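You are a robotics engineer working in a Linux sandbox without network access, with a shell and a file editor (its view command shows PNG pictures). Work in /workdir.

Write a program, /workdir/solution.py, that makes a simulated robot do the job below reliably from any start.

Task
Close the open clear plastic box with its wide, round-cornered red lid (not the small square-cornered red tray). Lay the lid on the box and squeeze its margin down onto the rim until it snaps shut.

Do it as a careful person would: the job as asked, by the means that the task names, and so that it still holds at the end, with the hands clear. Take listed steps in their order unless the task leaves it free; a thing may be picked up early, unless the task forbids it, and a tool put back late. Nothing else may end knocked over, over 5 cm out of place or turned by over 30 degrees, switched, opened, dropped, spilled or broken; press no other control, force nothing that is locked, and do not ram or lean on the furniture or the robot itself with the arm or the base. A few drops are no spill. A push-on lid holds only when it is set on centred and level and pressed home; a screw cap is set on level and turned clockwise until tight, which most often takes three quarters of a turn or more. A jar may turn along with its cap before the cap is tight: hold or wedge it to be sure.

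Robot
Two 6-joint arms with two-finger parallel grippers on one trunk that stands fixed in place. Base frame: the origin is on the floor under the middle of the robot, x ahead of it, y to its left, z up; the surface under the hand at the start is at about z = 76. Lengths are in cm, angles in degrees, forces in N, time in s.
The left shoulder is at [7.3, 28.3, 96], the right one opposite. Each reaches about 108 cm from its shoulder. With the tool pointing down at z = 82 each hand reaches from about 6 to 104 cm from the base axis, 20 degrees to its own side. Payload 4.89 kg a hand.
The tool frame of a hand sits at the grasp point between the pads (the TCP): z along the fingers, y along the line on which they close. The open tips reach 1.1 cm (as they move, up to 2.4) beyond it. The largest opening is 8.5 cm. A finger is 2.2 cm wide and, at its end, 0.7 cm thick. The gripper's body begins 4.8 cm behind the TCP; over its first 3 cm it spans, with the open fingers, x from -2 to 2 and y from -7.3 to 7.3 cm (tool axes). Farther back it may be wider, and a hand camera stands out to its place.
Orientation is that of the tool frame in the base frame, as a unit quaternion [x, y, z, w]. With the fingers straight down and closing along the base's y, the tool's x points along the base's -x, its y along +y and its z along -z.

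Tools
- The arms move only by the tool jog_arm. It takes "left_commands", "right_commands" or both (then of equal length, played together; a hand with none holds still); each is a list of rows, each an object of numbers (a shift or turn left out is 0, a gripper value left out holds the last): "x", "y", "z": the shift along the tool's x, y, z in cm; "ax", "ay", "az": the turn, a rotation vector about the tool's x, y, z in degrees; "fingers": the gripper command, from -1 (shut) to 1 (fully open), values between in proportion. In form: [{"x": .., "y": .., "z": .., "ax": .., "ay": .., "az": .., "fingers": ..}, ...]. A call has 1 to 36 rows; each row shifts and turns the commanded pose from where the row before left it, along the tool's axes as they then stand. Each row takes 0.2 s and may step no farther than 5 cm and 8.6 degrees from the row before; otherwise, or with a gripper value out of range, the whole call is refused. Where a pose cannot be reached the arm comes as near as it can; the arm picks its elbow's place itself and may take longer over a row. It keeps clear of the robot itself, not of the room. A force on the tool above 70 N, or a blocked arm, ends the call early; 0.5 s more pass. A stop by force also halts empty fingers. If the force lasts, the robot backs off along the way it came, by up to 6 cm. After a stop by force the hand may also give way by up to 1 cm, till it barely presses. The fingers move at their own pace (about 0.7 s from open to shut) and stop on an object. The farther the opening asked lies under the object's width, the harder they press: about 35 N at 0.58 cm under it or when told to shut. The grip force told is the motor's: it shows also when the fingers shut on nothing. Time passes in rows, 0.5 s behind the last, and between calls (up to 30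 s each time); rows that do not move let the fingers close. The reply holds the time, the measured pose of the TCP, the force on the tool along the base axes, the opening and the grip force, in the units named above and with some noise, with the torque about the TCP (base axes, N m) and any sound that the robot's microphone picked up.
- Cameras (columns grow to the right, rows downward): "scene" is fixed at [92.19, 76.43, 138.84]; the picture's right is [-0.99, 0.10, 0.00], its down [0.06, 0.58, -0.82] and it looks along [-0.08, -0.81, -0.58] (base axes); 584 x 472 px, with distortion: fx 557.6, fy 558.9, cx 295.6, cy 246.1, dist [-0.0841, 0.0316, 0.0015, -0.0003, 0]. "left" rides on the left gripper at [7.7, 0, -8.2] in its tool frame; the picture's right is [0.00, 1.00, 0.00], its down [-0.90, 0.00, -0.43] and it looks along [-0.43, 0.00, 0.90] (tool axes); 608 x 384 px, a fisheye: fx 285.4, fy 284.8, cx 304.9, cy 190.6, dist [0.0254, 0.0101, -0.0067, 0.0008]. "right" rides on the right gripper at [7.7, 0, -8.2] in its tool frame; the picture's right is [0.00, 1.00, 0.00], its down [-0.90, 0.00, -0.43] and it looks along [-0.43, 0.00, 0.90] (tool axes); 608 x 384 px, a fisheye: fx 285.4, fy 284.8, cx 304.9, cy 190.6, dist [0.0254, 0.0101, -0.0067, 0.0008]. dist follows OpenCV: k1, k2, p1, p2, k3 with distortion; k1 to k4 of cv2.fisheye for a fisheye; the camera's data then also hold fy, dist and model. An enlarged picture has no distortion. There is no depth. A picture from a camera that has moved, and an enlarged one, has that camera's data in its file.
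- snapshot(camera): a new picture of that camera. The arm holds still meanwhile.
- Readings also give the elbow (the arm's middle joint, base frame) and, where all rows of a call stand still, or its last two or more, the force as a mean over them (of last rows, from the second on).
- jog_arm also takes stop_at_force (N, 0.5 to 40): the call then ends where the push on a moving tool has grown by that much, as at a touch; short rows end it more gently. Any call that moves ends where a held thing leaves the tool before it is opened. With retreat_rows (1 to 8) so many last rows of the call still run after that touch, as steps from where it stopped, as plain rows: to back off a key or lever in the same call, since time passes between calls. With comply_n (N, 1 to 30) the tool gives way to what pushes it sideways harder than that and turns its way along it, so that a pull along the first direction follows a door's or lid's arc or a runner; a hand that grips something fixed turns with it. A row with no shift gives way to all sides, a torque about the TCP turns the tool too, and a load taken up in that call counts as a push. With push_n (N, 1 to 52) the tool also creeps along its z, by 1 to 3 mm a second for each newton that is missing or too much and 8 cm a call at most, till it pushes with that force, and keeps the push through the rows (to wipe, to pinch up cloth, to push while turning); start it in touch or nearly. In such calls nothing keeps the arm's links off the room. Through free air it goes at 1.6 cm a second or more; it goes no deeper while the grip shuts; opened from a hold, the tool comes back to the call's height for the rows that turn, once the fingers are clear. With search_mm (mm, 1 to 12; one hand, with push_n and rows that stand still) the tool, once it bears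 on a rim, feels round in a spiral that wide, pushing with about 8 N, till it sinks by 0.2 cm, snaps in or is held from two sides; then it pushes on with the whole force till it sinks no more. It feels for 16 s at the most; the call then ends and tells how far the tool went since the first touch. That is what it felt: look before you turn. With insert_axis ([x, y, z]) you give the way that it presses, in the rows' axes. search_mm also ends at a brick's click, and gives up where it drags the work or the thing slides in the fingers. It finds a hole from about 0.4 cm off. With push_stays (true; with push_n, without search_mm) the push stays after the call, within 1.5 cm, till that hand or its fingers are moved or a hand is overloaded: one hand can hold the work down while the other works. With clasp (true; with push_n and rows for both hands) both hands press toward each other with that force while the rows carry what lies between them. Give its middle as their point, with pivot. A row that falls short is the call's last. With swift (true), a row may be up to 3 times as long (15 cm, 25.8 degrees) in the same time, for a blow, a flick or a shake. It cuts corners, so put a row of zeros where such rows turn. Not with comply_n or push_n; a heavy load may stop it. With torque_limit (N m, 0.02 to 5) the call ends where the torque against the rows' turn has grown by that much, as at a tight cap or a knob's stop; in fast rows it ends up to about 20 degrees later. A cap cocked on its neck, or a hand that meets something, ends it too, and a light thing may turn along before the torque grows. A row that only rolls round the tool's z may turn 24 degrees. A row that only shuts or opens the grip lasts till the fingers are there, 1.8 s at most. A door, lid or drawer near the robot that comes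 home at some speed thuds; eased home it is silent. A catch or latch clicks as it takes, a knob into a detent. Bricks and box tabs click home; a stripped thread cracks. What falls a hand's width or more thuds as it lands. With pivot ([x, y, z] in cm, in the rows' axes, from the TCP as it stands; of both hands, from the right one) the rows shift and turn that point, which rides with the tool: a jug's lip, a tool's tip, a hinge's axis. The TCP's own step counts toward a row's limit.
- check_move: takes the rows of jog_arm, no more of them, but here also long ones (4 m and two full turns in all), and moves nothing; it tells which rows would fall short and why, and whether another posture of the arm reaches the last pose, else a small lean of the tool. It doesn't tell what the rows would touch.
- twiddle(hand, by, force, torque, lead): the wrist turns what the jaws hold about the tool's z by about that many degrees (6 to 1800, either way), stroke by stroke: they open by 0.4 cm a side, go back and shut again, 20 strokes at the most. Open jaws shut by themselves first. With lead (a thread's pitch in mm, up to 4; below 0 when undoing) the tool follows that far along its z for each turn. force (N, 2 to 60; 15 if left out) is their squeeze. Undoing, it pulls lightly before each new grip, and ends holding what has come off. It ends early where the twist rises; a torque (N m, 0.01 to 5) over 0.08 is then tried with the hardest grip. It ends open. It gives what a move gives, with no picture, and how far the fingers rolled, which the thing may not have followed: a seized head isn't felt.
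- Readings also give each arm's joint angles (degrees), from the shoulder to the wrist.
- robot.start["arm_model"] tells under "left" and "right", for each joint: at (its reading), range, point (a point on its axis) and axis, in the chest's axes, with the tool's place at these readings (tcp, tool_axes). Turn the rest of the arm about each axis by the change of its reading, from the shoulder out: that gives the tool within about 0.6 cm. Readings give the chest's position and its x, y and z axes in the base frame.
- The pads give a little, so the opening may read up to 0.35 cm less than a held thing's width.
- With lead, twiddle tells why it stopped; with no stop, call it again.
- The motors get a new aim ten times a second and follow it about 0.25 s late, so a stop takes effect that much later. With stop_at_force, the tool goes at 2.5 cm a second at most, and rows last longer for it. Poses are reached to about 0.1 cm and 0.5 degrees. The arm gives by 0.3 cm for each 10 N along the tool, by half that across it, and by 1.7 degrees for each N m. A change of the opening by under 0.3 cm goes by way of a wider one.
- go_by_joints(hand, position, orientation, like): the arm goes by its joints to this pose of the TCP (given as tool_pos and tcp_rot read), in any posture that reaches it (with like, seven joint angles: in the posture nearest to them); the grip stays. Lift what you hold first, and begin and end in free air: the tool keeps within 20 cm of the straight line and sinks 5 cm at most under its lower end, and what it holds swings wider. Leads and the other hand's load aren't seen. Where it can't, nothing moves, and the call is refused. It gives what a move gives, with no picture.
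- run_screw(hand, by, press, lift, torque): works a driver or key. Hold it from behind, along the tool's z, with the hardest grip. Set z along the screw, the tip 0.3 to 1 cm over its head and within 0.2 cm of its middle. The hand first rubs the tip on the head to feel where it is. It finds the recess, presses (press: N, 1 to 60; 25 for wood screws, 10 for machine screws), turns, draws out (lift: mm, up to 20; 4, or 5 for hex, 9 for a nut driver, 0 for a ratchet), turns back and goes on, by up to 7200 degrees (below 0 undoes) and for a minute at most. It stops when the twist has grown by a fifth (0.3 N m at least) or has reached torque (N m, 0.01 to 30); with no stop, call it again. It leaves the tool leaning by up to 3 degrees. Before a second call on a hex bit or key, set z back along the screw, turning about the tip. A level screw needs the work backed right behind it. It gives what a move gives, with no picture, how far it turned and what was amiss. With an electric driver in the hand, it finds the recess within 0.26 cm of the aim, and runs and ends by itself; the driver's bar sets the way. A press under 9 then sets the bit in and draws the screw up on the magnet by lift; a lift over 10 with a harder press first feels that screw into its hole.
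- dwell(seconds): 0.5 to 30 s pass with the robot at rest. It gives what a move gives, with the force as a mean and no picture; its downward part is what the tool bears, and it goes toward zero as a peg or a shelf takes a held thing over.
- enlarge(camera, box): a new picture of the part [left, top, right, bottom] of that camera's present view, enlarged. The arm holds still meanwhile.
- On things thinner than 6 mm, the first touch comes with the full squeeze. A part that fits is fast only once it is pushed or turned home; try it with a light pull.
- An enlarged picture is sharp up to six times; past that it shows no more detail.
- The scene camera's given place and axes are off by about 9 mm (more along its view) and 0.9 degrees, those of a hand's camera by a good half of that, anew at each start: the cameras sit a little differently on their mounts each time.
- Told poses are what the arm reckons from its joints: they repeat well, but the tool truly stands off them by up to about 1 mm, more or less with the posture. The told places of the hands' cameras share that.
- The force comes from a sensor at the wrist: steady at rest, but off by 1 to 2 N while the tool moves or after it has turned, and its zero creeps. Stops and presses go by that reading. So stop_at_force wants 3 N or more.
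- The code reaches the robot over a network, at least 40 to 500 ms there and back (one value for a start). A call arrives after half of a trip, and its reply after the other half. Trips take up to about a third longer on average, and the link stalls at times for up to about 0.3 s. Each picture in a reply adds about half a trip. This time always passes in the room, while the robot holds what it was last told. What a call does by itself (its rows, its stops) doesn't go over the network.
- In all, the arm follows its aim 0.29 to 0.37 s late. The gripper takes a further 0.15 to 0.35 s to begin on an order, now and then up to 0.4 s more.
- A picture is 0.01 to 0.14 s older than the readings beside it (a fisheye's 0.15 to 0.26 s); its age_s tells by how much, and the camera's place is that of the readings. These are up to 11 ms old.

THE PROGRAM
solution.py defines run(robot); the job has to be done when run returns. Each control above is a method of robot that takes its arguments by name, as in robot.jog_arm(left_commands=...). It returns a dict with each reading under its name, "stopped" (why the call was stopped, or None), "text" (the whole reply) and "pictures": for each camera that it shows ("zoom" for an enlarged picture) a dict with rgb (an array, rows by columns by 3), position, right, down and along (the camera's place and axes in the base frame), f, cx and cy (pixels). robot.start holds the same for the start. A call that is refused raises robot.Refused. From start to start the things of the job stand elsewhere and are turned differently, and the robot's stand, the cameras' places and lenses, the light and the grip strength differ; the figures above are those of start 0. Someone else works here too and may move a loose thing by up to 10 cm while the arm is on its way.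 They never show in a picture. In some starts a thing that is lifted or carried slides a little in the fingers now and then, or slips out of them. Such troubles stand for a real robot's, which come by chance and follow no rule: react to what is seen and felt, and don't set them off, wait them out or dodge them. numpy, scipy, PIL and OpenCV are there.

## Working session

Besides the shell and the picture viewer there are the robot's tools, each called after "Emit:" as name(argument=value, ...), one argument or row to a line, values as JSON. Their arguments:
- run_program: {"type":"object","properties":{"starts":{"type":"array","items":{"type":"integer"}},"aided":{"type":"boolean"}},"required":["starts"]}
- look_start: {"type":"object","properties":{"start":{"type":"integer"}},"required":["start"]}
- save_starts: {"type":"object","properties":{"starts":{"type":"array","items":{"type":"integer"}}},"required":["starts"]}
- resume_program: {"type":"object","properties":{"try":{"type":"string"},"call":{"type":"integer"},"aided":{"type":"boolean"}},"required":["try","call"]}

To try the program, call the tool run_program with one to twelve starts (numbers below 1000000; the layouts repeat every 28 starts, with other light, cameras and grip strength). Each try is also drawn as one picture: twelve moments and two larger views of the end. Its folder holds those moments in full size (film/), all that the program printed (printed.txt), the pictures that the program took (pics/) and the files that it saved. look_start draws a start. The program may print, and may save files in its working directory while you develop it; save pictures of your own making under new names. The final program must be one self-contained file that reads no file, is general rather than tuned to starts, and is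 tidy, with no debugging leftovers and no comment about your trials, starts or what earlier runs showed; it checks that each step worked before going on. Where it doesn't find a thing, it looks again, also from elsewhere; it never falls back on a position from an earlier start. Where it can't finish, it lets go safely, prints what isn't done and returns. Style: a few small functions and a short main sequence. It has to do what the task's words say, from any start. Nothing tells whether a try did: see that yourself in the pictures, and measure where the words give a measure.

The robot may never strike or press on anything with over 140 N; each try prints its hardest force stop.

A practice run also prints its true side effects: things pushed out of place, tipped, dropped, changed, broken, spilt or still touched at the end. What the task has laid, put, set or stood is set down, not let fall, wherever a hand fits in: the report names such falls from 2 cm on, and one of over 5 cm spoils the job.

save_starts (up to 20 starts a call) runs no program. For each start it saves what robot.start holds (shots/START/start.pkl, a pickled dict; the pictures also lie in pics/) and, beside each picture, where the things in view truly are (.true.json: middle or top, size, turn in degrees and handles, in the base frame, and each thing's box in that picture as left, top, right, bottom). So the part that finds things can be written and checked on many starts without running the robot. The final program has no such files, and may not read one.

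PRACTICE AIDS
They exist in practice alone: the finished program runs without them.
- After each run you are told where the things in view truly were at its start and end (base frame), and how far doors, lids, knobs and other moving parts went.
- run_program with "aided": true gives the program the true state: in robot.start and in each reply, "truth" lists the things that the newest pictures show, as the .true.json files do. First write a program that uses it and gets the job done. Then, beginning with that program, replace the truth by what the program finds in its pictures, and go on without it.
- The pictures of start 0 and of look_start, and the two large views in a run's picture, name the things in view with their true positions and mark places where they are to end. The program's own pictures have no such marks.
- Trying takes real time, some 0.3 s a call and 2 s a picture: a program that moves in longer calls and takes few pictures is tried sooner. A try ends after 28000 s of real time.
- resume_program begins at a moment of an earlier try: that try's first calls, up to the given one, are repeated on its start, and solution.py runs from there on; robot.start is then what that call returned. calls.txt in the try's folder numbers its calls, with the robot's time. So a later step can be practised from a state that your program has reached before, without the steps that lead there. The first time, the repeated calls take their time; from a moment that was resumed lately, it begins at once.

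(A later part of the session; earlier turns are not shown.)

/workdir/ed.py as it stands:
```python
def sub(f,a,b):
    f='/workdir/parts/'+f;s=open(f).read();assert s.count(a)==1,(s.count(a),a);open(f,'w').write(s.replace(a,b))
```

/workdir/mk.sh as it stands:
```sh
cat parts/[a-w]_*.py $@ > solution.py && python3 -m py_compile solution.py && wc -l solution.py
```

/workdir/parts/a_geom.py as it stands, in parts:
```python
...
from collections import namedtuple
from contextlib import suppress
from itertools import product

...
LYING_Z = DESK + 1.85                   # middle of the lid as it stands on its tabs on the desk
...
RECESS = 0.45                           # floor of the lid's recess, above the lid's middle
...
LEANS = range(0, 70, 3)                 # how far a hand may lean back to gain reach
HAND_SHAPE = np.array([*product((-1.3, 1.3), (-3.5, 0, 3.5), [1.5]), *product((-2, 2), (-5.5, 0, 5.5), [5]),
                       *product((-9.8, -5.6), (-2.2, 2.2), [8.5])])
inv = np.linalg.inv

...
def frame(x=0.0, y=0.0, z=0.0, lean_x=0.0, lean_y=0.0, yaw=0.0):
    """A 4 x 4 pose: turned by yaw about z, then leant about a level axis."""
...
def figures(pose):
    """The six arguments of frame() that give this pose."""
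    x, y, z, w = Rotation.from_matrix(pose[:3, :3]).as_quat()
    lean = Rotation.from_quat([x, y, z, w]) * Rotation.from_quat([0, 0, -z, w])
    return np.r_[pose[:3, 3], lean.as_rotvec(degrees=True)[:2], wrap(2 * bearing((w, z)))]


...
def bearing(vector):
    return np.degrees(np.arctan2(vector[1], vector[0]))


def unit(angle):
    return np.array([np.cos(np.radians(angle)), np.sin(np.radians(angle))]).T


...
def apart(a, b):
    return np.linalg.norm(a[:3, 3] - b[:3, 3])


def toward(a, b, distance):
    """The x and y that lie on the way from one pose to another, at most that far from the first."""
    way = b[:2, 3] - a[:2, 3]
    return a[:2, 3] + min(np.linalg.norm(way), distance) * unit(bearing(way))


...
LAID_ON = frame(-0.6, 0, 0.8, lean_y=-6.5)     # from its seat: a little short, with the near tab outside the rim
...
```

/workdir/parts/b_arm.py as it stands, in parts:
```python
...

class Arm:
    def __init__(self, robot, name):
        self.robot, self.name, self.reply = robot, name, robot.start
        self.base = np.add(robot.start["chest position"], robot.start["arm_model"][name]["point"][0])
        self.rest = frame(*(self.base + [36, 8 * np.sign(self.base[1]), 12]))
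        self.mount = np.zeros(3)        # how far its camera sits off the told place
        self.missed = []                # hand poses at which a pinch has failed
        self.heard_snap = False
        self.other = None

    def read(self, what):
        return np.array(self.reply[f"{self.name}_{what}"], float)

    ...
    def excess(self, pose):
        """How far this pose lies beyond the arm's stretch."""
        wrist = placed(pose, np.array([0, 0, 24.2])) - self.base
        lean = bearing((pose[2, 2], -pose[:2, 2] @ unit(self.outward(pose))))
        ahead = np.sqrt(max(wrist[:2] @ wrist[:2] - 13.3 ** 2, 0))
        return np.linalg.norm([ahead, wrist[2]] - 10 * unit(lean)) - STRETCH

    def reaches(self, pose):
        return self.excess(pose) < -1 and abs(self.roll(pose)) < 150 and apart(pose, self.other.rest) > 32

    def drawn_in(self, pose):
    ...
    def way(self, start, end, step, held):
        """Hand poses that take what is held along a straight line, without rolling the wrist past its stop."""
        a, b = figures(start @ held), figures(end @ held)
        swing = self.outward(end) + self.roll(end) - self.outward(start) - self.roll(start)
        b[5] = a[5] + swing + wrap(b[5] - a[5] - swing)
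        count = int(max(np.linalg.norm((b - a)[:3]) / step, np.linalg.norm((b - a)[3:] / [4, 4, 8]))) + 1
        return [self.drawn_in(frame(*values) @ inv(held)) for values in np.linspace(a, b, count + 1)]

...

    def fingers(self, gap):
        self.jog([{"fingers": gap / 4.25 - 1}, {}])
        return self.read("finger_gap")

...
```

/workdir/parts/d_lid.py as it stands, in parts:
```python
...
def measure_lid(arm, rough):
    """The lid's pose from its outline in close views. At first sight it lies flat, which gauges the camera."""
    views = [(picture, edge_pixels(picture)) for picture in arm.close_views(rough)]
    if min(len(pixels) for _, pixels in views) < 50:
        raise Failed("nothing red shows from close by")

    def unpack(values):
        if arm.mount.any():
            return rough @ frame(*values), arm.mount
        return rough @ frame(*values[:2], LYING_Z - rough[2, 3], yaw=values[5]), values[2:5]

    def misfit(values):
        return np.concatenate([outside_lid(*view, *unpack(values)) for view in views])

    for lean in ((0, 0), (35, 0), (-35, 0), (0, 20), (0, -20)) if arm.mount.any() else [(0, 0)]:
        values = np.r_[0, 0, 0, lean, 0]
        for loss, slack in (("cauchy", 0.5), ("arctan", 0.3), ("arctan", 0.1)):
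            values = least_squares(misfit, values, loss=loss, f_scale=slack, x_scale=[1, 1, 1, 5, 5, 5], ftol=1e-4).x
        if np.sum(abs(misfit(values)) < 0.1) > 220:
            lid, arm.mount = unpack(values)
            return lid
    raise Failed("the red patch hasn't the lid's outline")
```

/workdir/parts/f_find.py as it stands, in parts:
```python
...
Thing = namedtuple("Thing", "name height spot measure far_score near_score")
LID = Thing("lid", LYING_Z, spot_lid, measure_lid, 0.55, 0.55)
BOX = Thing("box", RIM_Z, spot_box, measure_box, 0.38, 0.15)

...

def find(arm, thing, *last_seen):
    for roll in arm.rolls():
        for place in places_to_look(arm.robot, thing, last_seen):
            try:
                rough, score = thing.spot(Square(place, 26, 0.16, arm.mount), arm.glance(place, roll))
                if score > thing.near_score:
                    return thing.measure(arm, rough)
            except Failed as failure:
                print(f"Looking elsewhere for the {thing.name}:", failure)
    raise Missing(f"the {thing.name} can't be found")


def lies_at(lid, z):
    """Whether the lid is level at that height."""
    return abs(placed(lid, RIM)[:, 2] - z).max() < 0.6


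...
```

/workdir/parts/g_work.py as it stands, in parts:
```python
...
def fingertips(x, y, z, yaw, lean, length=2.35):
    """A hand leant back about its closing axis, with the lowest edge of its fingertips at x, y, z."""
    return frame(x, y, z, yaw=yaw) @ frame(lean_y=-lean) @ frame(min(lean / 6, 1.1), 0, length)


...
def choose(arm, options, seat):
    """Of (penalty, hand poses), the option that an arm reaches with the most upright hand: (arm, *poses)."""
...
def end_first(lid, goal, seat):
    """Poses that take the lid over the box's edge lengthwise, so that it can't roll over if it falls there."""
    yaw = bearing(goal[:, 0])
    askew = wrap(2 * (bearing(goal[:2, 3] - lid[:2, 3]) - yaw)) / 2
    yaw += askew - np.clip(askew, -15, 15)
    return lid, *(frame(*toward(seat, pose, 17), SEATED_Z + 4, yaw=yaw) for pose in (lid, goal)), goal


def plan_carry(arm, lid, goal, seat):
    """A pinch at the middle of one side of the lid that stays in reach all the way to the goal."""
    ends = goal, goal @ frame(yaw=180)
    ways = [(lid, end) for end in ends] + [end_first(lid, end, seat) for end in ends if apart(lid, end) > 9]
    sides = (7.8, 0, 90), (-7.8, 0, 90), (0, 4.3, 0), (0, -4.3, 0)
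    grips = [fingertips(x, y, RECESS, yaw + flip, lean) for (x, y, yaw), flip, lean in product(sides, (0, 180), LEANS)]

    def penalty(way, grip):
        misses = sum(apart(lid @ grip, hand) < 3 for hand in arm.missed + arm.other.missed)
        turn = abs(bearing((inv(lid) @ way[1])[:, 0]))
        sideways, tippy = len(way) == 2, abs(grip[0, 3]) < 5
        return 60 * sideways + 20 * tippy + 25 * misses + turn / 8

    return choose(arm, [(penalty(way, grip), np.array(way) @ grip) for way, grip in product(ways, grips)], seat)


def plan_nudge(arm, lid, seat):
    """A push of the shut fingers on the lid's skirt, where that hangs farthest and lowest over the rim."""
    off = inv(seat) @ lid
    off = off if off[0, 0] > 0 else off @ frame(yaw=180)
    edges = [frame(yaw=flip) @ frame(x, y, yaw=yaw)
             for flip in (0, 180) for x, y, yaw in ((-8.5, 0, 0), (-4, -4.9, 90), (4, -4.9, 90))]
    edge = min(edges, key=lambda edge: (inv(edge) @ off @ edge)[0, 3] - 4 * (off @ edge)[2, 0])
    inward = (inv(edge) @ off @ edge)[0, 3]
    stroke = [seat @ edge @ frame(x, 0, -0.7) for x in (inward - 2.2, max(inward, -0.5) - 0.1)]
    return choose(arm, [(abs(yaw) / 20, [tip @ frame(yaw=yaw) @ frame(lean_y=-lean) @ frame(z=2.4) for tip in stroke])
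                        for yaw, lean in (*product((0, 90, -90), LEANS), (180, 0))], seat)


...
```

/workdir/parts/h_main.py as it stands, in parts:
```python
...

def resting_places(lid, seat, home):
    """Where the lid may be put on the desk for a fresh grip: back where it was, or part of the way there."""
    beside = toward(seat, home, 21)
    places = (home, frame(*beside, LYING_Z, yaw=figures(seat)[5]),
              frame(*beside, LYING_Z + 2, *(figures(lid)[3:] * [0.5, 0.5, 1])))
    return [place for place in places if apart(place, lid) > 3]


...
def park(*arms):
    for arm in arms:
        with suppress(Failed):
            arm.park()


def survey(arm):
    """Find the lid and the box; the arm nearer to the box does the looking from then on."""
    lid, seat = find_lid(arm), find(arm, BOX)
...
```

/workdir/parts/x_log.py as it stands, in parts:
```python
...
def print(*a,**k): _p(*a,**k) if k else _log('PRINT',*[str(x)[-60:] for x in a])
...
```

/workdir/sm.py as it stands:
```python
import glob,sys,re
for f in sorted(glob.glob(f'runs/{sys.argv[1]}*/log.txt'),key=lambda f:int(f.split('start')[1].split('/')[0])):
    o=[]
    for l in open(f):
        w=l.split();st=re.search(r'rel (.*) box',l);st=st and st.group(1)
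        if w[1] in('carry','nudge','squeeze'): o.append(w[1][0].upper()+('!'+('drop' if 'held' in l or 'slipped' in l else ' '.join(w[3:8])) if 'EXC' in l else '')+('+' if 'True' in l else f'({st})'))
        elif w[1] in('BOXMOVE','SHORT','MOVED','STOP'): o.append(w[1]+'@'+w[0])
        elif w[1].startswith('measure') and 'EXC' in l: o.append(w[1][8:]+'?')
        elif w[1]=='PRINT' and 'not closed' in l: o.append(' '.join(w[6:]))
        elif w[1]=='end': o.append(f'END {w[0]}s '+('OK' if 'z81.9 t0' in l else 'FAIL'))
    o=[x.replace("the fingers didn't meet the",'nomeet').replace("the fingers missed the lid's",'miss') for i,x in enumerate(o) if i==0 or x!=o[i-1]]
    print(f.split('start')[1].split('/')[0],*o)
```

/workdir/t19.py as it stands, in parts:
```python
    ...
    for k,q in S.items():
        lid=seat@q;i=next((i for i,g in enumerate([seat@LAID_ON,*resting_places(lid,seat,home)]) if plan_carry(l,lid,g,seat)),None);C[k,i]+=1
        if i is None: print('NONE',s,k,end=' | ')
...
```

```bash
cd /workdir && python3 - <<'E'
from ed import *
sub('f_find.py','measure_box, 0.38, 0.15)','measure_box, far_score=0.3, near_score=0.15)')
sub('f_find.py','measure_lid, 0.55, 0.55)','measure_lid, far_score=0.55, near_score=0.55)')
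sub('f_find.py','''def find(arm, thing, *last_seen):
''','''def find(arm, thing, *last_seen):
    """Glance at one place after another, from three sides if need be, and measure what shows there."""
''')
sub('d_lid.py','''        if np.sum(abs(misfit(values)) < 0.1) > 220:
            lid, arm.mount = unpack(values)
            return lid
''','''        lid, mount = unpack(values)
        if np.sum(abs(misfit(values)) < 0.1) > 220 and np.linalg.norm(mount) < 2.5:
            arm.mount = mount
            return lid
''')
sub('a_geom.py','from contextlib import suppress\n','')
sub('h_main.py','''        with suppress(Failed):
            arm.park()
''','''        try:
            arm.park()
        except Failed as failure:
            print(f"The {arm.name} hand isn't parked:", failure)
''')
sub('a_geom.py','''FLIP = ''','''HAND_LENGTH = 24.2                      # from the TCP back to the wrist
WRIST_LINK, WRIST_OFFSET = 10.0, 13.3   # the wrist's links, in the arm's plane and across it
FLIP = ''')
sub('a_geom.py','''HAND_SHAPE = np.array([*product((-1.3, 1.3), (-3.5, 0, 3.5), [1.5]), *product((-2, 2), (-5.5, 0, 5.5), [5]),
                       *product((-9.8, -5.6), (-2.2, 2.2), [8.5])])
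''','''HAND_SHAPE = np.array([*product((-1.3, 1.3), (-3.5, 0, 3.5), [1.5]),    # knuckles
                       *product((-2, 2), (-5.5, 0, 5.5), [5]),          # body
                       *product((-9.8, -5.6), (-2.2, 2.2), [8.5])])     # camera
''')
sub('b_arm.py','[0, 0, 24.2]','[0, 0, HAND_LENGTH]')
sub('b_arm.py','13.3 ** 2','WRIST_OFFSET ** 2')
sub('b_arm.py','- 10 * unit(lean)','- WRIST_LINK * unit(lean)')
sub('b_arm.py','''class Arm:
''','''class Arm:
    """One arm, moved by poses of its hand frame in the base frame."""

''')
sub('b_arm.py','''    def reaches(self, pose):
''','''    def reaches(self, pose):
        """Whether the hand can take this pose, well clear of where the other one is parked."""
''')
sub('b_arm.py','''    def fingers(self, gap):
''','''    def fingers(self, gap):
        """Ask for this opening; tell the one that comes of it."""
''')
for f in('a_geom.py','f_find.py','h_main.py'):
    p='parts/'+f;s=open(p).read().replace('Missing','Stuck');open(p,'w').write(s)
E
cat parts/x_drop.py; sh mk.sh parts/x_log.py parts/x_drop.py
```

```text
_rng=np.random.default_rng();_n=[0];_mv2=Arm.move
def _dropmove(s,*p,**k):
    if 'held' in k and (p[-1]@k['held'])[2,3]>82 and _n[0]<2:
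        _n[0]+=1;h=k['held'];g=(p[-1]@h)[:2,3];D=lambda q:np.linalg.norm((q@h)[:2,3]-g)
        I=[i for i in range(len(p)-2) if D(p[i])<13 and (D(p[i])>5 or _n[0]>1)];i=_rng.choice(I)
        w=s.way(p[i],p[i+1],.5,h);q=w[_rng.integers(len(w))]
        _mv2(s,*p[:i+1],q,**k);s.jog([{'fingers':-.3},{},{},{},{}]);_log('TESTDROP',round(D(q),1),_state())
        raise Failed('test: held thing let go')
    _mv2(s,*p,**k)
Arm.move=_dropmove
701 solution.py
```

Emit:
run_program(
  starts=[15,18,25,2,4,23],
  aided=true,
)

```text
start 15: the program ran to its end; ended at 1265 s after 692 calls; force stops 0; side effects: lot box was pushed out of place; picture: runs/055_start15/film.png
truly, at the start (base frame, cm): lidded plastic box middle [104.4, 13.6, 79.0], turned 130.0 degrees; brass hex nut middle [69.3, -36.8, 78.5], turned -133.0 degrees; M8 thread gauge middle [69.3, -36.8, 77.7], turned -133.0 degrees; lid middle [81.3, -7.8, 77.8], turned -135.0 degrees; flat digital scale tare button middle [79.1, -28.9, 77.9], slid to -0.0 (shut 0.0, open 0.2); M6 thread gauge middle [63.6, -42.4, 77.7], turned -136.0 degrees
truly, at the end (base frame, cm): lidded plastic box middle [110.9, 18.7, 79.0], turned 129.0 degrees; thick hex bolt middle [51.4, -54.7, 78.2], turned -135.0 degrees; beech bolt stand middle [53.7, -52.3, 77.2], turned -135.0 degrees; marker pen middle [62.2, -55.2, 76.9], turned -127.0 degrees; M6 thread gauge middle [63.6, -42.4, 77.7], turned -136.0 degrees; M8 thread gauge middle [69.3, -36.8, 77.7], turned -133.0 degrees
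truly, parts that move: flat digital scale tare button slides from 0 (shut) to 2 (open) mm: -0 at the start, -0 to -0 on the way, -0 at the end

start 18: the program ran to its end; ended at 189 s after 98 calls; force stops 0; side effects: none; picture: runs/055_start18/film.png
truly, at the start (base frame, cm): lidded plastic box middle [105.1, 18.2, 79.0], turned -34.0 degrees; brass hex nut middle [69.3, -36.8, 78.5], turned -133.0 degrees; flat digital scale tare button middle [79.1, -28.9, 77.9], slid to -0.0 (shut 0.0, open 0.2); M8 thread gauge middle [69.3, -36.8, 77.7], turned -133.0 degrees; lid middle [81.3, -7.8, 77.8], turned -135.0 degrees; M6 thread gauge middle [63.6, -42.4, 77.7], turned -136.0 degrees; flat digital scale middle [89.1, -31.1, 76.9], turned -135.0 degrees; thin hex bolt middle [56.1, -50.0, 77.8], turned -135.0 degrees; bench sponge middle [80.6, -48.1, 77.6]; beech bolt stand middle [53.7, -52.3, 77.2], turned -135.0 degrees; marker pen middle [62.2, -55.1, 76.9], turned -127.0 degrees; thick hex bolt middle [51.4, -54.7, 78.2], turned -135.0 degrees; glass cleaner bottle trigger middle [90.6, -55.3, 94.0], turned to -0.0 degrees (shut 0.0, open 20.0)
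truly, at the end (base frame, cm): lidded plastic box middle [105.5, 18.0, 79.0], turned -35.0 degrees; thick hex bolt middle [51.4, -54.7, 78.2], turned -135.0 degrees; beech bolt stand middle [53.7, -52.3, 77.2], turned -135.0 degrees; marker pen middle [62.2, -55.1, 76.9], turned -127.0 degrees; M6 thread gauge middle [63.6, -42.4, 77.7], turned -136.0 degrees; M8 thread gauge middle [69.3, -36.8, 77.7], turned -133.0 degrees
truly, parts that move: flat digital scale tare button slides from 0 (shut) to 2 (open) mm: -0 at the start, -0 to -0 on the way, -0 at the end; glass cleaner bottle trigger turns from 0 (shut) to 20 (open) degrees: -0 at the start, -0 to -0 on the way, -0 at the end

start 25: the program ran to its end; ended at 187 s after 101 calls; force stops 0; side effects: none; picture: runs/055_start25/film.png
truly, at the start (base frame, cm): lidded plastic box middle [102.3, 15.6, 79.0], turned 146.0 degrees; brass hex nut middle [69.3, -36.8, 78.5], turned -133.0 degrees; M8 thread gauge middle [69.3, -36.8, 77.7], turned -133.0 degrees; M6 thread gauge middle [63.6, -42.4, 77.7], turned -136.0 degrees; thin hex bolt middle [56.1, -50.0, 77.8], turned -135.0 degrees; flat digital scale tare button middle [79.1, -28.9, 77.9], slid to -0.0 (shut 0.0, open 0.2); beech bolt stand middle [53.7, -52.3, 77.2], turned -135.0 degrees; thick hex bolt middle [51.4, -54.7, 78.2], turned -135.0 degrees; lid middle [81.3, -7.8, 77.8], turned -135.0 degrees
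truly, at the end (base frame, cm): lidded plastic box middle [102.7, 15.4, 79.0], turned 146.0 degrees; thick hex bolt middle [51.4, -54.7, 78.2], turned -135.0 degrees; beech bolt stand middle [53.7, -52.3, 77.2], turned -135.0 degrees; thin hex bolt middle [56.1, -50.0, 77.8], turned -135.0 degrees; marker pen middle [62.2, -55.2, 76.9], turned -127.0 degrees; M6 thread gauge middle [63.6, -42.4, 77.7], turned -136.0 degrees; brass hex nut middle [69.3, -36.8, 78.5], turned -133.0 degrees; M8 thread gauge middle [69.3, -36.8, 77.7], turned -133.0 degrees
truly, parts that move: flat digital scale tare button slides from 0 (shut) to 2 (open) mm: -0 at the start, -0 to -0 on the way, -0 at the end

start 2: the program ran to its end; ended at 179 s after 103 calls; force stops 0; side effects: none; picture: runs/055_start2/film.png
truly, at the start (base frame, cm): lidded plastic box middle [95.8, 31.2, 79.0], turned 42.0 degrees; brass hex nut middle [69.3, -29.7, 78.5], turned -133.0 degrees; M8 thread gauge middle [69.3, -29.7, 77.7], turned -133.0 degrees; M6 thread gauge middle [63.6, -35.3, 77.7], turned -136.0 degrees; flat digital scale tare button middle [79.1, -21.8, 77.9], slid to -0.0 (shut 0.0, open 0.2); lid middle [81.3, -0.7, 77.8], turned -135.0 degrees; thin hex bolt middle [56.1, -42.9, 77.8], turned -135.0 degrees
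truly, at the end (base frame, cm): lidded plastic box middle [96.2, 31.6, 79.0], turned 42.0 degrees; thick hex bolt middle [51.4, -47.6, 78.2], turned -135.0 degrees; beech bolt stand middle [53.7, -45.2, 77.2], turned -135.0 degrees; marker pen middle [62.2, -48.1, 76.9], turned -127.0 degrees; M6 thread gauge middle [63.6, -35.3, 77.7], turned -136.0 degrees; white lens cloth middle [68.0, -64.9, 76.1], its own corners [[64.2, -57.4, 76.1], [64.3, -57.6, 76.2], [76.0, -66.8, 76.2], [75.9, -66.6, 76.1]], 54% lying open
truly, parts that move: flat digital scale tare button slides from 0 (shut) to 2 (open) mm: -0 at the start, -0 to -0 on the way, -0 at the end; top tool pedestal drawer slides from 0 (shut) to 455 (open) mm: 0 at the start, 0 to 0 on the way, 0 at the end

start 4: the program ran to its end; ended at 205 s after 116 calls; force stops 0; side effects: none; picture: runs/055_start4/film.png
truly, at the start (base frame, cm): lidded plastic box middle [87.9, 15.6, 79.0], turned -168.0 degrees; brass hex nut middle [69.3, -36.8, 78.5], turned -133.0 degrees; M8 thread gauge middle [69.3, -36.8, 77.7], turned -133.0 degrees; flat digital scale tare button middle [79.1, -28.9, 77.9], slid to -0.0 (shut 0.0, open 0.2); M6 thread gauge middle [63.6, -42.4, 77.7], turned -136.0 degrees; flat digital scale middle [89.1, -31.1, 76.9], turned -135.0 degrees; bench sponge middle [80.6, -48.1, 77.6]; thin hex bolt middle [56.1, -50.0, 77.8], turned -135.0 degrees; lid middle [81.3, -7.8, 77.8], turned -135.0 degrees; marker pen middle [62.2, -55.2, 76.9], turned -127.0 degrees; beech bolt stand middle [53.7, -52.3, 77.2], turned -135.0 degrees; thick hex bolt middle [51.4, -54.7, 78.2], turned -135.0 degrees; glass cleaner bottle middle [89.1, -58.0, 87.2], turned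 -120.0 degrees
truly, at the end (base frame, cm): lidded plastic box middle [88.6, 16.0, 79.0], turned -169.0 degrees; thick hex bolt middle [51.4, -54.7, 78.2], turned -135.0 degrees; beech bolt stand middle [53.7, -52.3, 77.2], turned -135.0 degrees; marker pen middle [62.2, -55.2, 76.9], turned -127.0 degrees; M6 thread gauge middle [63.6, -42.4, 77.7], turned -136.0 degrees; brass hex nut middle [69.3, -36.8, 78.5], turned -133.0 degrees; M8 thread gauge middle [69.3, -36.8, 77.7], turned -133.0 degrees
truly, parts that move: flat digital scale tare button slides from 0 (shut) to 2 (open) mm: -0 at the start, -0 to -0 on the way, -0 at the end

start 23: the program ran to its end; ended at 167 s after 89 calls; force stops 0; side effects: none; picture: runs/055_start23/film.png
truly, at the start (base frame, cm): lidded plastic box middle [91.6, 9.9, 79.0], turned 130.0 degrees; brass hex nut middle [69.3, -36.8, 78.5], turned -133.0 degrees; M8 thread gauge middle [69.3, -36.8, 77.7], turned -133.0 degrees; M6 thread gauge middle [63.6, -42.4, 77.7], turned -136.0 degrees; flat digital scale tare button middle [79.1, -28.9, 77.9], slid to -0.0 (shut 0.0, open 0.2); lid middle [81.3, -7.8, 77.8], turned -135.0 degrees; thin hex bolt middle [56.1, -50.0, 77.8], turned -135.0 degrees; beech bolt stand middle [53.7, -52.3, 77.2], turned -135.0 degrees
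truly, at the end (base frame, cm): lidded plastic box middle [91.6, 9.3, 79.0], turned 132.0 degrees; thick hex bolt middle [51.4, -54.7, 78.2], turned -135.0 degrees; beech bolt stand middle [53.7, -52.3, 77.2], turned -135.0 degrees; marker pen middle [62.2, -55.2, 76.9], turned -127.0 degrees; M6 thread gauge middle [63.6, -42.4, 77.7], turned -136.0 degrees; brass hex nut middle [69.3, -36.8, 78.5], turned -133.0 degrees; M8 thread gauge middle [69.3, -36.8, 77.7], turned -133.0 degrees
truly, parts that move: flat digital scale tare button slides from 0 (shut) to 2 (open) mm: -0 at the start, -0 to -0 on the way, -0 at the end
```

```bash
cd /workdir && cat runs/055*/err.txt 2>/dev/null | tail; python3 sm.py 055; grep -h "best_rim 3" runs/055*/log.txt | awk '{printf "%s ",$4}'; echo; grep -h "measure_box" runs/055*/log.txt | cut -d' ' -f4,5,9 | tr '\n' ' '
```

```text
2 C!drop(-29.0 -12.2 4 z77.8 t0) C!drop(-25.2 -10.3 5 z77.8 t0) C(-0.6 -0.0 1 z82.8 t7) N(0.1 -0.1 0 z82.1 t0) S(-0.0 0.0 0 z81.9 t0) END 179s OK
4 C!miss(12.0 22.0 33 z77.8 t0) C!drop(3.4 6.8 33 z81.3 t29) C!drop(2.7 5.3 21 z81.7 t36) C(0.4 0.1 0 z82.8 t7) N(0.0 0.0 0 z82.1 t0) S(-0.0 -0.0 0 z81.9 t0) END 205s OK
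15 BOXMOVE@49 C!drop(2.1 11.5 -14 z77.8 t0) box? C(-1.3 39.6 -85 z77.8 t0) C(-0.8 21.0 -1 z77.8 t0) C(-1.4 39.7 -84 z77.8 t0) C(-0.8 20.8 0 z77.8 t0) C(-1.5 39.5 -84 z77.8 t0) C(-0.8 20.9 -1 z77.8 t0) C(-1.4 39.7 -84 z77.8 t0) C(-0.8 20.8 0 z77.8 t0) C!drop(0.4 6.4 -2 z80.1 t47) C(-1.9 39.6 -85 z77.8 t0) C(-1.1 20.9 -2 z77.8 t0) C(-2.0 39.7 -84 z77.8 t0) C(-1.1 20.9 -1 z77.8 t0) C(-2.0 39.7 -83 z77.8 t0) C(-1.0 20.9 0 z77.8 t0) C(-2.0 39.7 -83 z77.8 t0) C(-1.0 20.8 0 z77.8 t0) C(-2.0 39.7 -84 z77.8 t0) C(-1.1 20.9 -1 z77.8 t0) C(-2.1 39.9 -83 z77.8 t0) C(-1.0 20.9 -1 z77.8 t0) C(-2.1 39.8 -84 z77.8 t0) C(-1.1 20.9 -1 z77.8 t0) C(-2.1 39.7 -83 z77.8 t0) C(-1.1 20.9 -1 z77.8 t0) C(-2.0 39.7 -83 z77.8 t0) C(-1.0 20.7 0 z77.8 t0) C(-2.0 39.7 -83 z77.8 t0) C(-1.0 20.8 0 z77.8 t0) closed: the lid didn't snap shut END 1265s FAIL
18 C!drop(-3.1 -20.7 70 z77.8 t0) C!drop(-1.0 0.4 46 z82.9 t0) C(-0.9 0.0 1 z82.8 t7) N(0.1 -0.1 0 z82.1 t0) S(-0.0 0.0 0 z81.9 t0) END 189s OK
23 C!drop(-2.3 8.9 -51 z81.0 t24) C!drop(1.1 -0.7 -6 z83.0 t11) N(0.7 0.0 0 z82.8 t7) N(-0.1 -0.1 0 z82.1 t0) S(-0.0 -0.0 0 z81.9 t0) END 167s OK
25 C!drop(4.5 31.2 80 z77.8 t0) C!drop(0.7 -0.3 37 z82.9 t0) C(0.7 0.0 1 z82.8 t7) N(-0.0 0.0 0 z82.1 t0) S(-0.0 0.0 1 z81.9 t0) END 187s OK
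0.63 0.37 0.48 0.53 0.42 0.47 0.52 0.47 0.41 0.46 0.43 0.31 0.46 0.39 0.49 0.38 0.52 0.41 0.49 0.37 0.47 0.41 0.48 0.42 0.50 0.38 0.47 0.40 0.50 0.39 0.49 0.41 0.66 0.59 0.79 0.81 0.79 0.72 0.58 0.56 0.78 0.74 
[0.2 -0.0 0.1] no rim by [0.1 -0.1 -0.4] [0.1 -0.0 -0.6] [0.1 -0.2 -0.9] [0.1 -0.1 -0.2] [0.1 -0.1 -0.2] [0.1 -0.1 -0.3] [0.1 -0.0 0.0] [0.1 -0.1 -0.3] [0.1 -0.1 -1.4] [0.1 -0.1 -0.5] [0.1 -0.1 -1.5] [0.2 -0.0 0.0] [0.2 -0.2 -0.3] [0.1 -0.2 -0.6] [0.2 -0.1 -0.3] [0.2 -0.1 -0.6] [0.2 -0.1 -0.4] [0.2 0.1 -0.2] [0.2 -0.1 -0.4] [0.2 -0.2 -1.1] [0.2 -0.1 -0.9] [0.1 -0.0 -0.2] [0.2 -0.0 -0.5] [0.2 0.0 0.1] [0.2 -0.1 -0.2] [0.2 0.0 -0.1] [0.2 -0.1 -0.4] [0.2 -0.1 -1.6] [0.2 -0.1 -0.2] [0.2 -0.1 -1.5] [-0.0 0.1 -0.6] [-0.1 0.2 -0.4] [-0.0 0.1 0.5] [-0.1 0.1 0.5] [-0.1 0.1 0.6] [0.2 -0.1 -0.1] [-0.1 0.0 0.4] [-0.0 -0.1 0.8] [-0.1 -0.0 0.1] [-0.1 -0.1 0.1] 
```

```bash
cd /workdir && head -24 runs/055_start15/log.txt | cut -c1-170; sed -n 20,32p runs/055_start15/calls.txt | tr '\n' ';'; ls runs/055_start15/film; sed -n 12,22p runs/043_start13/log.txt | cut -c1-170; sed -n 5,9p runs/051_start15/log.txt | cut -c1-170
```

```text
20 measure_lid err [-0.1 -0.0 0.0 0.0 0.0 -0.3]
20 best_rim 1 0.61
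24 best_rim 1 0.37
33 best_rim 3 0.63
33 measure_box err [0.2 -0.0 3.1 -0.0 0.0 0.1]
33 choose left tilt18 roll-17 tilt19 roll54 at [-8.4  1.1]
44 pinch dz 0.19 gap 1.19
49 BOXMOVE [104.4, 13.6, 79.0] [110.7, 18.7, 79.0]
49 TESTDROP 4.3 | rel 2.1 11.5 -14 z77.8 t0 box 110.7 18.7 130 t0
50 carry EXC test: held thing let go | rel 2.1 11.5 -14 z77.8 t0 box 110.7 18.7 130 t0
50 PRINT Looking again: test: held thing let go
66 measure_lid err [-0.0 0.1 -0.0 1.5 -1.1 -1.3]
74 best_rim 3 0.37
74 measure_box EXC no rim shows from close by | rel 2.1 11.5 -14 z77.8 t0 box 110.7 18.7 130 t0
76 best_rim 1 0.21
84 best_rim 3 0.48
84 measure_box err [0.1 -0.1 3.1 0.0 0.0 -0.4]
84 choose None
84 choose left tilt15 roll38 tilt15 roll-17 at [  2.1 -31.7]
97 pinch dz 0.19 gap 1.19
104 carry  | rel -1.3 39.6 -85 z77.8 t0 box 110.7 18.7 130 t0
115 measure_lid err [-0.0 -0.0 0.0 0.7 0.6 0.2]
126 best_rim 3 0.53
126 measure_box err [0.1 -0.0 3.1 0.0 0.0 -0.6]
20 32.9 s enlarge;21 35.9 s jog_arm;22 39.1 s jog_arm;23 41.3 s jog_arm;24 42.2 s jog_arm;25 43.8 s jog_arm;26 46.9 s jog_arm;27 49.0 s jog_arm;28 50.5 s jog_arm;29 53.1 s jog_arm;30 53.1 s snapshot;31 53.9 s snapshot;32 57.9 s jog_arm;00_0s.png
01_39s.png
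02_74s.png
03_132s.png
04_213s.png
05_295s.png
06_457s.png
07_596s.png
08_736s.png
09_911s.png
10_1065s.png
11_1265s.png
91 BOXMOVE [100.3, 16.7, 79.0] [100.7, 9.1, 79.0]
91 TESTDROP 4.7 | rel -5.2 2.7 -8 z82.3 t15 box 100.7 9.1 61 t0
92 carry EXC test: held thing let go | rel -5.2 2.7 -8 z82.3 t15 box 100.7 9.1 61 t0
92 PRINT Looking again: test: held thing let go
105 choose left tilt10 roll-106 tilt9 roll-101 at [ 26.  -18.2]
117 pinch EXC the fingers didn't meet the lid | rel -5.6 4.6 -12 z81.7 t43 box 101.2 9.1 63 t0
118 carry EXC the fingers didn't meet the lid | rel -5.6 4.6 -12 z81.7 t43 box 101.2 9.1 63 t0
118 PRINT Looking again: the fingers didn't meet the lid
129 choose right tilt23 roll111 tilt24 roll113 at [ 33.4 -19.2]
146 pinch EXC the fingers missed the lid's margin | rel -5.5 6.7 12 z80.5 t39 box 101.5 9.1 65 t0
148 carry EXC the fingers missed the lid's margin | rel -6.0 7.0 15 z80.4 t38 box 101.5 9.1 65 t0
36 measure_box err [0.1 -0.1 2.8 0.0 0.0 0.2]
36 choose left tilt18 roll-16 tilt19 roll54 at [-8.4  1.1]
47 pinch dz 0.18 gap 1.19
52 TESTDROP 5.3 | rel 1.6 7.2 -8 z79.9 t43 box 104.5 13.7 130 t0
54 carry EXC test: held thing let go | rel 1.6 7.2 -8 z79.9 t43 box 104.5 13.7 130 t0
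```

```bash
cd /workdir && grep -o "box [0-9.]* [0-9.]* [0-9-]*" runs/043_start13/log.txt | uniq | head -4; cat > solution.py <<'E'
def run(robot):
    for cam in ("left","scene"):
        r=robot.snapshot(camera=cam)
        print([(t['name'],t['centre'],t['yaw'],t['tilt']) for t in r['truth'] if 'lid' in t['name']])
    print(robot.start['left_tool_pos'],robot.start['left_finger_gap'])
    robot.enlarge(camera="scene",box=[100,130,340,330])
E
```

```text
box 100.3 16.7 79
box 100.7 9.1 61
box 101.2 9.1 63
box 101.5 9.1 65
```

Emit:
resume_program(
  try="055_start15",
  call=26,
  aided=true,
)

```text
start 15: the program ran to its end; ended at 47 s after 3 calls; force stops 0; side effects: lot box/cap is still touched; picture: runs/056_start15/film.png
truly, at the start (base frame, cm): lidded plastic box middle [104.4, 13.6, 79.0], turned 130.0 degrees; brass hex nut middle [69.3, -36.8, 78.5], turned -133.0 degrees; M8 thread gauge middle [69.3, -36.8, 77.7], turned -133.0 degrees; lid middle [81.3, -7.8, 77.8], turned -135.0 degrees; flat digital scale tare button middle [79.1, -28.9, 77.9], slid to -0.0 (shut 0.0, open 0.2); M6 thread gauge middle [63.6, -42.4, 77.7], turned -136.0 degrees
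truly, at the end (base frame, cm): lidded plastic box middle [104.4, 13.6, 79.0], turned 130.0 degrees; lid middle [100.8, 11.1, 85.9], turned -62.0 degrees; red reject tray middle [111.9, -0.4, 77.4], turned -135.0 degrees; green pass tray middle [117.3, 5.0, 77.4], turned -135.0 degrees; thick hex bolt middle [51.4, -54.7, 78.2], turned -135.0 degrees; beech bolt stand middle [53.7, -52.3, 77.2], turned -135.0 degrees; thin hex bolt middle [56.1, -50.0, 77.8], turned -135.0 degrees; small orange block middle [115.5, -12.0, 83.3], turned -107.0 degrees; blue goods tray middle [131.5, 26.9, 77.1], turned -135.0 degrees; marker pen middle [62.2, -55.2, 76.9], turned -127.0 degrees; M6 thread gauge middle [63.6, -42.4, 77.7], turned -136.0 degrees; long hex bolt middle [131.9, 2.5, 82.5], turned -39.0 degrees; short hex bolt middle [129.8, -2.3, 82.6], turned 58.0 degrees; grey console cable middle [134.4, 16.3, 76.5]; short hex bolt middle [131.4, -1.1, 82.6], turned 59.0 degrees; large washer middle [133.7, 0.7, 82.1], turned -135.0 degrees
truly, parts that move: flat digital scale tare button slides from 0 (shut) to 2 (open) mm: -0 at the start, -0 to -0 on the way, -0 at the end
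[('lidded plastic box', [104.4, 13.6, 79.0], 130.0, 0), ('lid', [100.9, 11.1, 85.9], -62.0, 6)]
[('lidded plastic box', [104.4, 13.6, 79.0], 130.0, 0), ('lid', [100.9, 11.1, 85.9], -62.0, 6)]
[97.29, 18.45, 88.39] 1.19
```

```bash
cd /workdir && cat > solution.py <<'E'
def run(robot):
    r=robot.jog_arm(left_commands=[{'fingers':-.3,'z':0.01}])
    for i in range(7):
        r=robot.snapshot(camera='left')
        print(r.get('time'),[(t['centre'],t['yaw'],t['tilt']) for t in r['truth'] if 'lid' in t['name']])
E
```

```text
(no output)
```

Emit:
resume_program(
  try="055_start15",
  call=26,
  aided=true,
)

```text
start 15: the program ran to its end; ended at 49 s after 8 calls; force stops 0; side effects: lot box was pushed out of place; picture: runs/057_start15/film.png
truly, at the start (base frame, cm): lidded plastic box middle [104.4, 13.6, 79.0], turned 130.0 degrees; brass hex nut middle [69.3, -36.8, 78.5], turned -133.0 degrees; M8 thread gauge middle [69.3, -36.8, 77.7], turned -133.0 degrees; lid middle [81.3, -7.8, 77.8], turned -135.0 degrees; flat digital scale tare button middle [79.1, -28.9, 77.9], slid to -0.0 (shut 0.0, open 0.2); M6 thread gauge middle [63.6, -42.4, 77.7], turned -136.0 degrees
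truly, at the end (base frame, cm): lidded plastic box middle [110.8, 18.7, 79.0], turned 130.0 degrees; lid middle [100.1, 12.0, 77.8], turned -64.0 degrees; red reject tray middle [111.9, -0.4, 77.4], turned -135.0 degrees; green pass tray middle [117.3, 5.0, 77.4], turned -135.0 degrees; thick hex bolt middle [51.4, -54.7, 78.2], turned -135.0 degrees; beech bolt stand middle [53.7, -52.3, 77.2], turned -135.0 degrees; small orange block middle [115.5, -12.0, 83.3], turned -107.0 degrees; blue goods tray middle [131.5, 26.9, 77.1], turned -135.0 degrees; marker pen middle [62.2, -55.2, 76.9], turned -127.0 degrees; M6 thread gauge middle [63.6, -42.4, 77.7], turned -136.0 degrees; long hex bolt middle [131.9, 2.5, 82.5], turned -39.0 degrees; short hex bolt middle [129.8, -2.3, 82.6], turned 58.0 degrees; grey console cable middle [134.4, 16.3, 76.5]; short hex bolt middle [131.4, -1.1, 82.6], turned 59.0 degrees; thin hex bolt middle [132.6, 31.2, 76.8], turned -57.0 degrees; large washer middle [133.7, 0.7, 82.1], turned -135.0 degrees
truly, parts that move: flat digital scale tare button slides from 0 (shut) to 2 (open) mm: -0 at the start, -0 to -0 on the way, -0 at the end
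None [([110.8, 18.7, 79.0], 130.0, 0), ([100.1, 12.0, 77.8], -64.0, 0)]
None [([110.8, 18.7, 79.0], 130.0, 0), ([100.1, 12.0, 77.8], -64.0, 0)]
None [([110.8, 18.7, 79.0], 130.0, 0), ([100.1, 12.0, 77.8], -64.0, 0)]
None [([110.8, 18.7, 79.0], 130.0, 0), ([100.1, 12.0, 77.8], -64.0, 0)]
None [([110.8, 18.7, 79.0], 130.0, 0), ([100.1, 12.0, 77.8], -64.0, 0)]
None [([110.8, 18.7, 79.0], 130.0, 0), ([100.1, 12.0, 77.8], -64.0, 0)]
None [([110.8, 18.7, 79.0], 130.0, 0), ([100.1, 12.0, 77.8], -64.0, 0)]
```

```bash
cd /workdir && python3 - <<'E'
from ed import *
s=open('parts/g_work.py').read()
a=s.index('def plan_carry');b=s.index('def plan_nudge')
s=s[:a]+'''def routes(lid, goal, seat):
    """(penalty, lid poses): end first to the goal, end first to a stop for a fresh grip, or straight there."""
    for end in goal, goal @ frame(yaw=180):
        if apart(lid, end) > 9:
            yield 0, end_first(lid, end, seat)
            yield 40, end_first(lid, end, seat)[:-1]
        yield 90, (lid, end)


def plan_carry(arm, lid, goal, seat):
    """A pinch on the margin that stays in reach along a route, if it can be at an end, where the lid won't tip."""
    sides = (7.8, 0, 90), (-7.8, 0, 90), (0, 4.3, 0), (0, -4.3, 0)
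    ways = [(penalty + abs(bearing((inv(lid) @ way[1])[:, 0])) / 8, way) for penalty, way in routes(lid, goal, seat)]
    options = []
    for (x, y, yaw), flip, lean in product(sides, (0, 180), LEANS):
        grip = fingertips(x, y, RECESS, yaw + flip, lean)
        misses = sum(apart(lid @ grip, hand) < 3 for hand in arm.missed + arm.other.missed)
        options += [(penalty + 25 * misses + (20 if y else 0), np.array(way) @ grip) for penalty, way in ways]
    return choose(arm, options, seat)


'''+s[b:]
open('parts/g_work.py','w').write(s)
sub('h_main.py','''def resting_places(lid, seat, home):
    """Where the lid may be put on the desk for a fresh grip: back where it was, or part of the way there."""
    beside = toward(seat, home, 21)
    places = (home, frame(*beside, LYING_Z, yaw=figures(seat)[5]),
              frame(*beside, LYING_Z + 2, *(figures(lid)[3:] * [0.5, 0.5, 1])))
    return [place for place in places if apart(place, lid) > 3]
''','''def resting_places(arm, lid, seat, home):
    """Where on the desk the lid could be gripped better: back where it was, or part of the way there."""
    beside = toward(seat, home, 21)
    places = home, frame(*beside, LYING_Z, yaw=figures(seat)[5])
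    if lies_at(lid, LYING_Z):
        return [place for place in places if plan_carry(arm, place, seat @ LAID_ON, seat)]
    return [*places, frame(*beside, LYING_Z + 2, *(figures(lid)[3:] * [0.5, 0.5, 1]))]
''')
s=open('parts/h_main.py').read().replace('resting_places(lid, seat, home)','resting_places(arm, lid, seat, home)');open('parts/h_main.py','w').write(s)
s=open('t19.py').read().replace('resting_places(lid','resting_places(l,lid').replace("C[k,i]+=1","C[k,i,i is not None and len(plan_carry(l,lid,[seat@LAID_ON,*resting_places(l,lid,seat,home)][i],seat))-1]+=1");open('t19.py','w').write(s)
E
python3 t19.py
```

```text
0 l 4 21 lean 36 S 18 | 1 l 4 14 lean 15 S 12 | 2 l 4 13 lean 0 S 14 | 3 r 4 14 lean 0 S 12 | 4 l 4 16 lean 3 S 12 | 5 l 4 19 lean 0 S 12 | 6 l 4 23 lean 27 L 12 | 7 l 4 18 lean 27 S 17 | 8 l 4 16 lean 12 S 18 | 9 r 4 10 lean 30 S 14 | 10 l 4 16 lean 24 S 19 | 11 l 4 15 lean 33 S 14 | NONE 11 side | 12 l 4 21 lean 24 L 12 | 13 l 4 14 lean 24 S 17 | 14 l 4 19 lean 42 L 13 | NONE 14 side | 15 l 3 10 lean 30 S 19 | 16 l 4 19 lean 30 S 19 | 17 l 4 21 lean 27 S 18 | NONE 17 end | 18 l 4 20 lean 39 L 12 | 19 l 4 16 lean 27 S 19 | 20 l 4 17 lean 27 S 17 | 21 r 4 12 lean 18 S 18 | 22 l 4 18 lean 24 S 19 | 23 l 4 16 lean 9 S 19 | 24 l 4 12 lean 15 S 8 | 25 l 4 19 lean 30 L 12 | 26 r 4 22 lean 15 S 13 | 27 l 4 22 lean 30 S 18 | [(('along', 0, 2), 9), (('along', 0, 3), 3), (('along', 0, 4), 16), (('end', 0, 2), 1), (('end', 0, 4), 15), (('end', 1, 2), 1), (('end', None, False), 1), (('flat', 0, 3), 8), (('flat', 0, 4), 20), (('side', 0, 2), 21), (('side', 1, 2), 2), (('side', 1, 4), 1), (('side', None, False), 2), (('top', 0, 2), 28)]
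```

```bash
cd /workdir && sh mk.sh parts/x_log.py parts/x_drop.py
```

```text
707 solution.py
```

Emit:
run_program(
  starts=[15,43,17,21,12],
  aided=true,
)

```text
start 15: the program ran to its end; ended at 217 s after 118 calls; force stops 0; side effects: none; picture: runs/058_start15/film.png
truly, at the start (base frame, cm): lidded plastic box middle [104.4, 13.6, 79.0], turned 130.0 degrees; brass hex nut middle [69.3, -36.8, 78.5], turned -133.0 degrees; M8 thread gauge middle [69.3, -36.8, 77.7], turned -133.0 degrees; lid middle [81.3, -7.8, 77.8], turned -135.0 degrees; flat digital scale tare button middle [79.1, -28.9, 77.9], slid to -0.0 (shut 0.0, open 0.2); M6 thread gauge middle [63.6, -42.4, 77.7], turned -136.0 degrees
truly, at the end (base frame, cm): lidded plastic box middle [105.0, 13.5, 79.0], turned 130.0 degrees; thick hex bolt middle [51.4, -54.7, 78.2], turned -135.0 degrees; beech bolt stand middle [53.7, -52.3, 77.2], turned -135.0 degrees; marker pen middle [62.2, -55.2, 76.9], turned -127.0 degrees; M6 thread gauge middle [63.6, -42.4, 77.7], turned -136.0 degrees; M8 thread gauge middle [69.3, -36.8, 77.7], turned -133.0 degrees
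truly, parts that move: flat digital scale tare button slides from 0 (shut) to 2 (open) mm: -0 at the start, -0 to -0 on the way, -0 at the end

start 43: the program ran to its end; ended at 204 s after 116 calls; force stops 0; side effects: none; picture: runs/058_start43/film.png
truly, at the start (base frame, cm): lidded plastic box middle [104.4, 13.7, 79.0], turned 131.0 degrees; brass hex nut middle [69.3, -36.8, 78.5], turned -133.0 degrees; flat digital scale tare button middle [79.1, -28.9, 77.9], slid to -0.0 (shut 0.0, open 0.2); M8 thread gauge middle [69.3, -36.8, 77.7], turned -133.0 degrees; lid middle [81.3, -7.8, 77.8], turned -135.0 degrees; M6 thread gauge middle [63.6, -42.4, 77.7], turned -136.0 degrees; flat digital scale middle [89.1, -31.1, 76.9], turned -135.0 degrees; thin hex bolt middle [56.1, -50.0, 77.8], turned -135.0 degrees; bench sponge middle [80.6, -48.1, 77.6]; beech bolt stand middle [53.7, -52.3, 77.2], turned -135.0 degrees
truly, at the end (base frame, cm): lidded plastic box middle [105.0, 13.3, 79.0], turned 130.0 degrees; thick hex bolt middle [51.4, -54.7, 78.2], turned -135.0 degrees; beech bolt stand middle [53.7, -52.3, 77.2], turned -135.0 degrees; marker pen middle [62.2, -55.1, 76.9], turned -127.0 degrees; M6 thread gauge middle [63.6, -42.4, 77.7], turned -136.0 degrees; M8 thread gauge middle [69.3, -36.8, 77.7], turned -133.0 degrees
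truly, parts that move: flat digital scale tare button slides from 0 (shut) to 2 (open) mm: -0 at the start, -0 to -0 on the way, -0 at the end; top tool pedestal drawer slides from 0 (shut) to 455 (open) mm: 0 at the start, 0 to 0 on the way, 0 at the end

start 17: the program ran to its end; ended at 196 s after 104 calls; force stops 0; side effects: none; picture: runs/058_start17/film.png
truly, at the start (base frame, cm): lidded plastic box middle [102.9, 27.8, 79.0], turned -50.0 degrees; lid middle [81.3, -7.8, 77.8], turned -135.0 degrees; brass hex nut middle [69.3, -36.8, 78.5], turned -133.0 degrees; flat digital scale tare button middle [79.1, -28.9, 77.9], slid to -0.0 (shut 0.0, open 0.2); M8 thread gauge middle [69.3, -36.8, 77.7], turned -133.0 degrees; M6 thread gauge middle [63.6, -42.4, 77.7], turned -136.0 degrees
truly, at the end (base frame, cm): lidded plastic box middle [103.1, 27.3, 79.0], turned -50.0 degrees; thick hex bolt middle [51.4, -54.7, 78.2], turned -135.0 degrees; beech bolt stand middle [53.7, -52.3, 77.2], turned -135.0 degrees; marker pen middle [62.2, -55.1, 76.9], turned -127.0 degrees; M6 thread gauge middle [63.6, -42.4, 77.7], turned -136.0 degrees; M8 thread gauge middle [69.3, -36.8, 77.7], turned -133.0 degrees
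truly, parts that move: flat digital scale tare button slides from 0 (shut) to 2 (open) mm: -0 at the start, -0 to -0 on the way, -0 at the end

start 21: the program ran to its end; ended at 228 s after 104 calls; force stops 0; side effects: none; picture: runs/058_start21/film.png
truly, at the start (base frame, cm): lidded plastic box middle [93.0, -0.2, 79.0], turned -85.0 degrees; brass hex nut middle [69.3, -43.8, 78.5], turned -133.0 degrees; flat digital scale tare button middle [79.1, -36.0, 77.9], slid to -0.0 (shut 0.0, open 0.2); M8 thread gauge middle [69.3, -43.8, 77.7], turned -133.0 degrees; lid middle [81.3, -14.8, 77.8], turned -135.0 degrees; M6 thread gauge middle [63.6, -49.5, 77.7], turned -136.0 degrees; flat digital scale middle [89.1, -38.2, 76.9], turned -135.0 degrees; thin hex bolt middle [56.1, -57.0, 77.8], turned -135.0 degrees; bench sponge middle [80.6, -55.1, 77.6]; beech bolt stand middle [53.8, -59.4, 77.2], turned -135.0 degrees; thick hex bolt middle [51.4, -61.7, 78.2], turned -135.0 degrees; marker pen middle [62.2, -62.2, 76.9], turned -127.0 degrees
truly, at the end (base frame, cm): thick hex bolt middle [51.4, -61.7, 78.2], turned -135.0 degrees; beech bolt stand middle [53.8, -59.4, 77.2], turned -135.0 degrees; M6 thread gauge middle [63.6, -49.5, 77.7], turned -136.0 degrees; marker pen middle [62.2, -62.2, 76.9], turned -127.0 degrees; brass hex nut middle [69.3, -43.8, 78.5], turned -133.0 degrees; M8 thread gauge middle [69.3, -43.8, 77.7], turned -133.0 degrees
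truly, parts that move: flat digital scale tare button slides from 0 (shut) to 2 (open) mm: -0 at the start, -0 to -0 on the way, -0 at the end

start 12: the program ran to its end; ended at 184 s after 96 calls; force stops 0; side effects: none; picture: runs/058_start12/film.png
truly, at the start (base frame, cm): lidded plastic box middle [104.4, 33.2, 79.0], turned 161.0 degrees; lid middle [81.3, -0.7, 77.8], turned -135.0 degrees; flat digital scale tare button middle [79.1, -21.8, 77.9], slid to -0.0 (shut 0.0, open 0.2); brass hex nut middle [69.3, -29.7, 78.5], turned -133.0 degrees; M8 thread gauge middle [69.3, -29.7, 77.7], turned -133.0 degrees; M6 thread gauge middle [63.6, -35.4, 77.7], turned -136.0 degrees; flat digital scale middle [89.1, -24.0, 76.9], turned -135.0 degrees; thin hex bolt middle [56.1, -42.9, 77.8], turned -135.0 degrees; bench sponge middle [80.6, -41.0, 77.6]; beech bolt stand middle [53.7, -45.3, 77.2], turned -135.0 degrees
truly, at the end (base frame, cm): lidded plastic box middle [105.0, 33.3, 79.0], turned 161.0 degrees; thick hex bolt middle [51.4, -47.6, 78.2], turned -135.0 degrees; beech bolt stand middle [53.7, -45.3, 77.2], turned -135.0 degrees; marker pen middle [62.2, -48.1, 76.9], turned -127.0 degrees; M6 thread gauge middle [63.6, -35.4, 77.7], turned -136.0 degrees; white lens cloth middle [68.0, -64.9, 76.1], its own corners [[64.2, -57.4, 76.1], [64.3, -57.6, 76.2], [75.9, -66.8, 76.2], [75.9, -66.6, 76.1]], 54% lying open
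truly, parts that move: flat digital scale tare button slides from 0 (shut) to 2 (open) mm: -0 at the start, -0 to -0 on the way, -0 at the end
```

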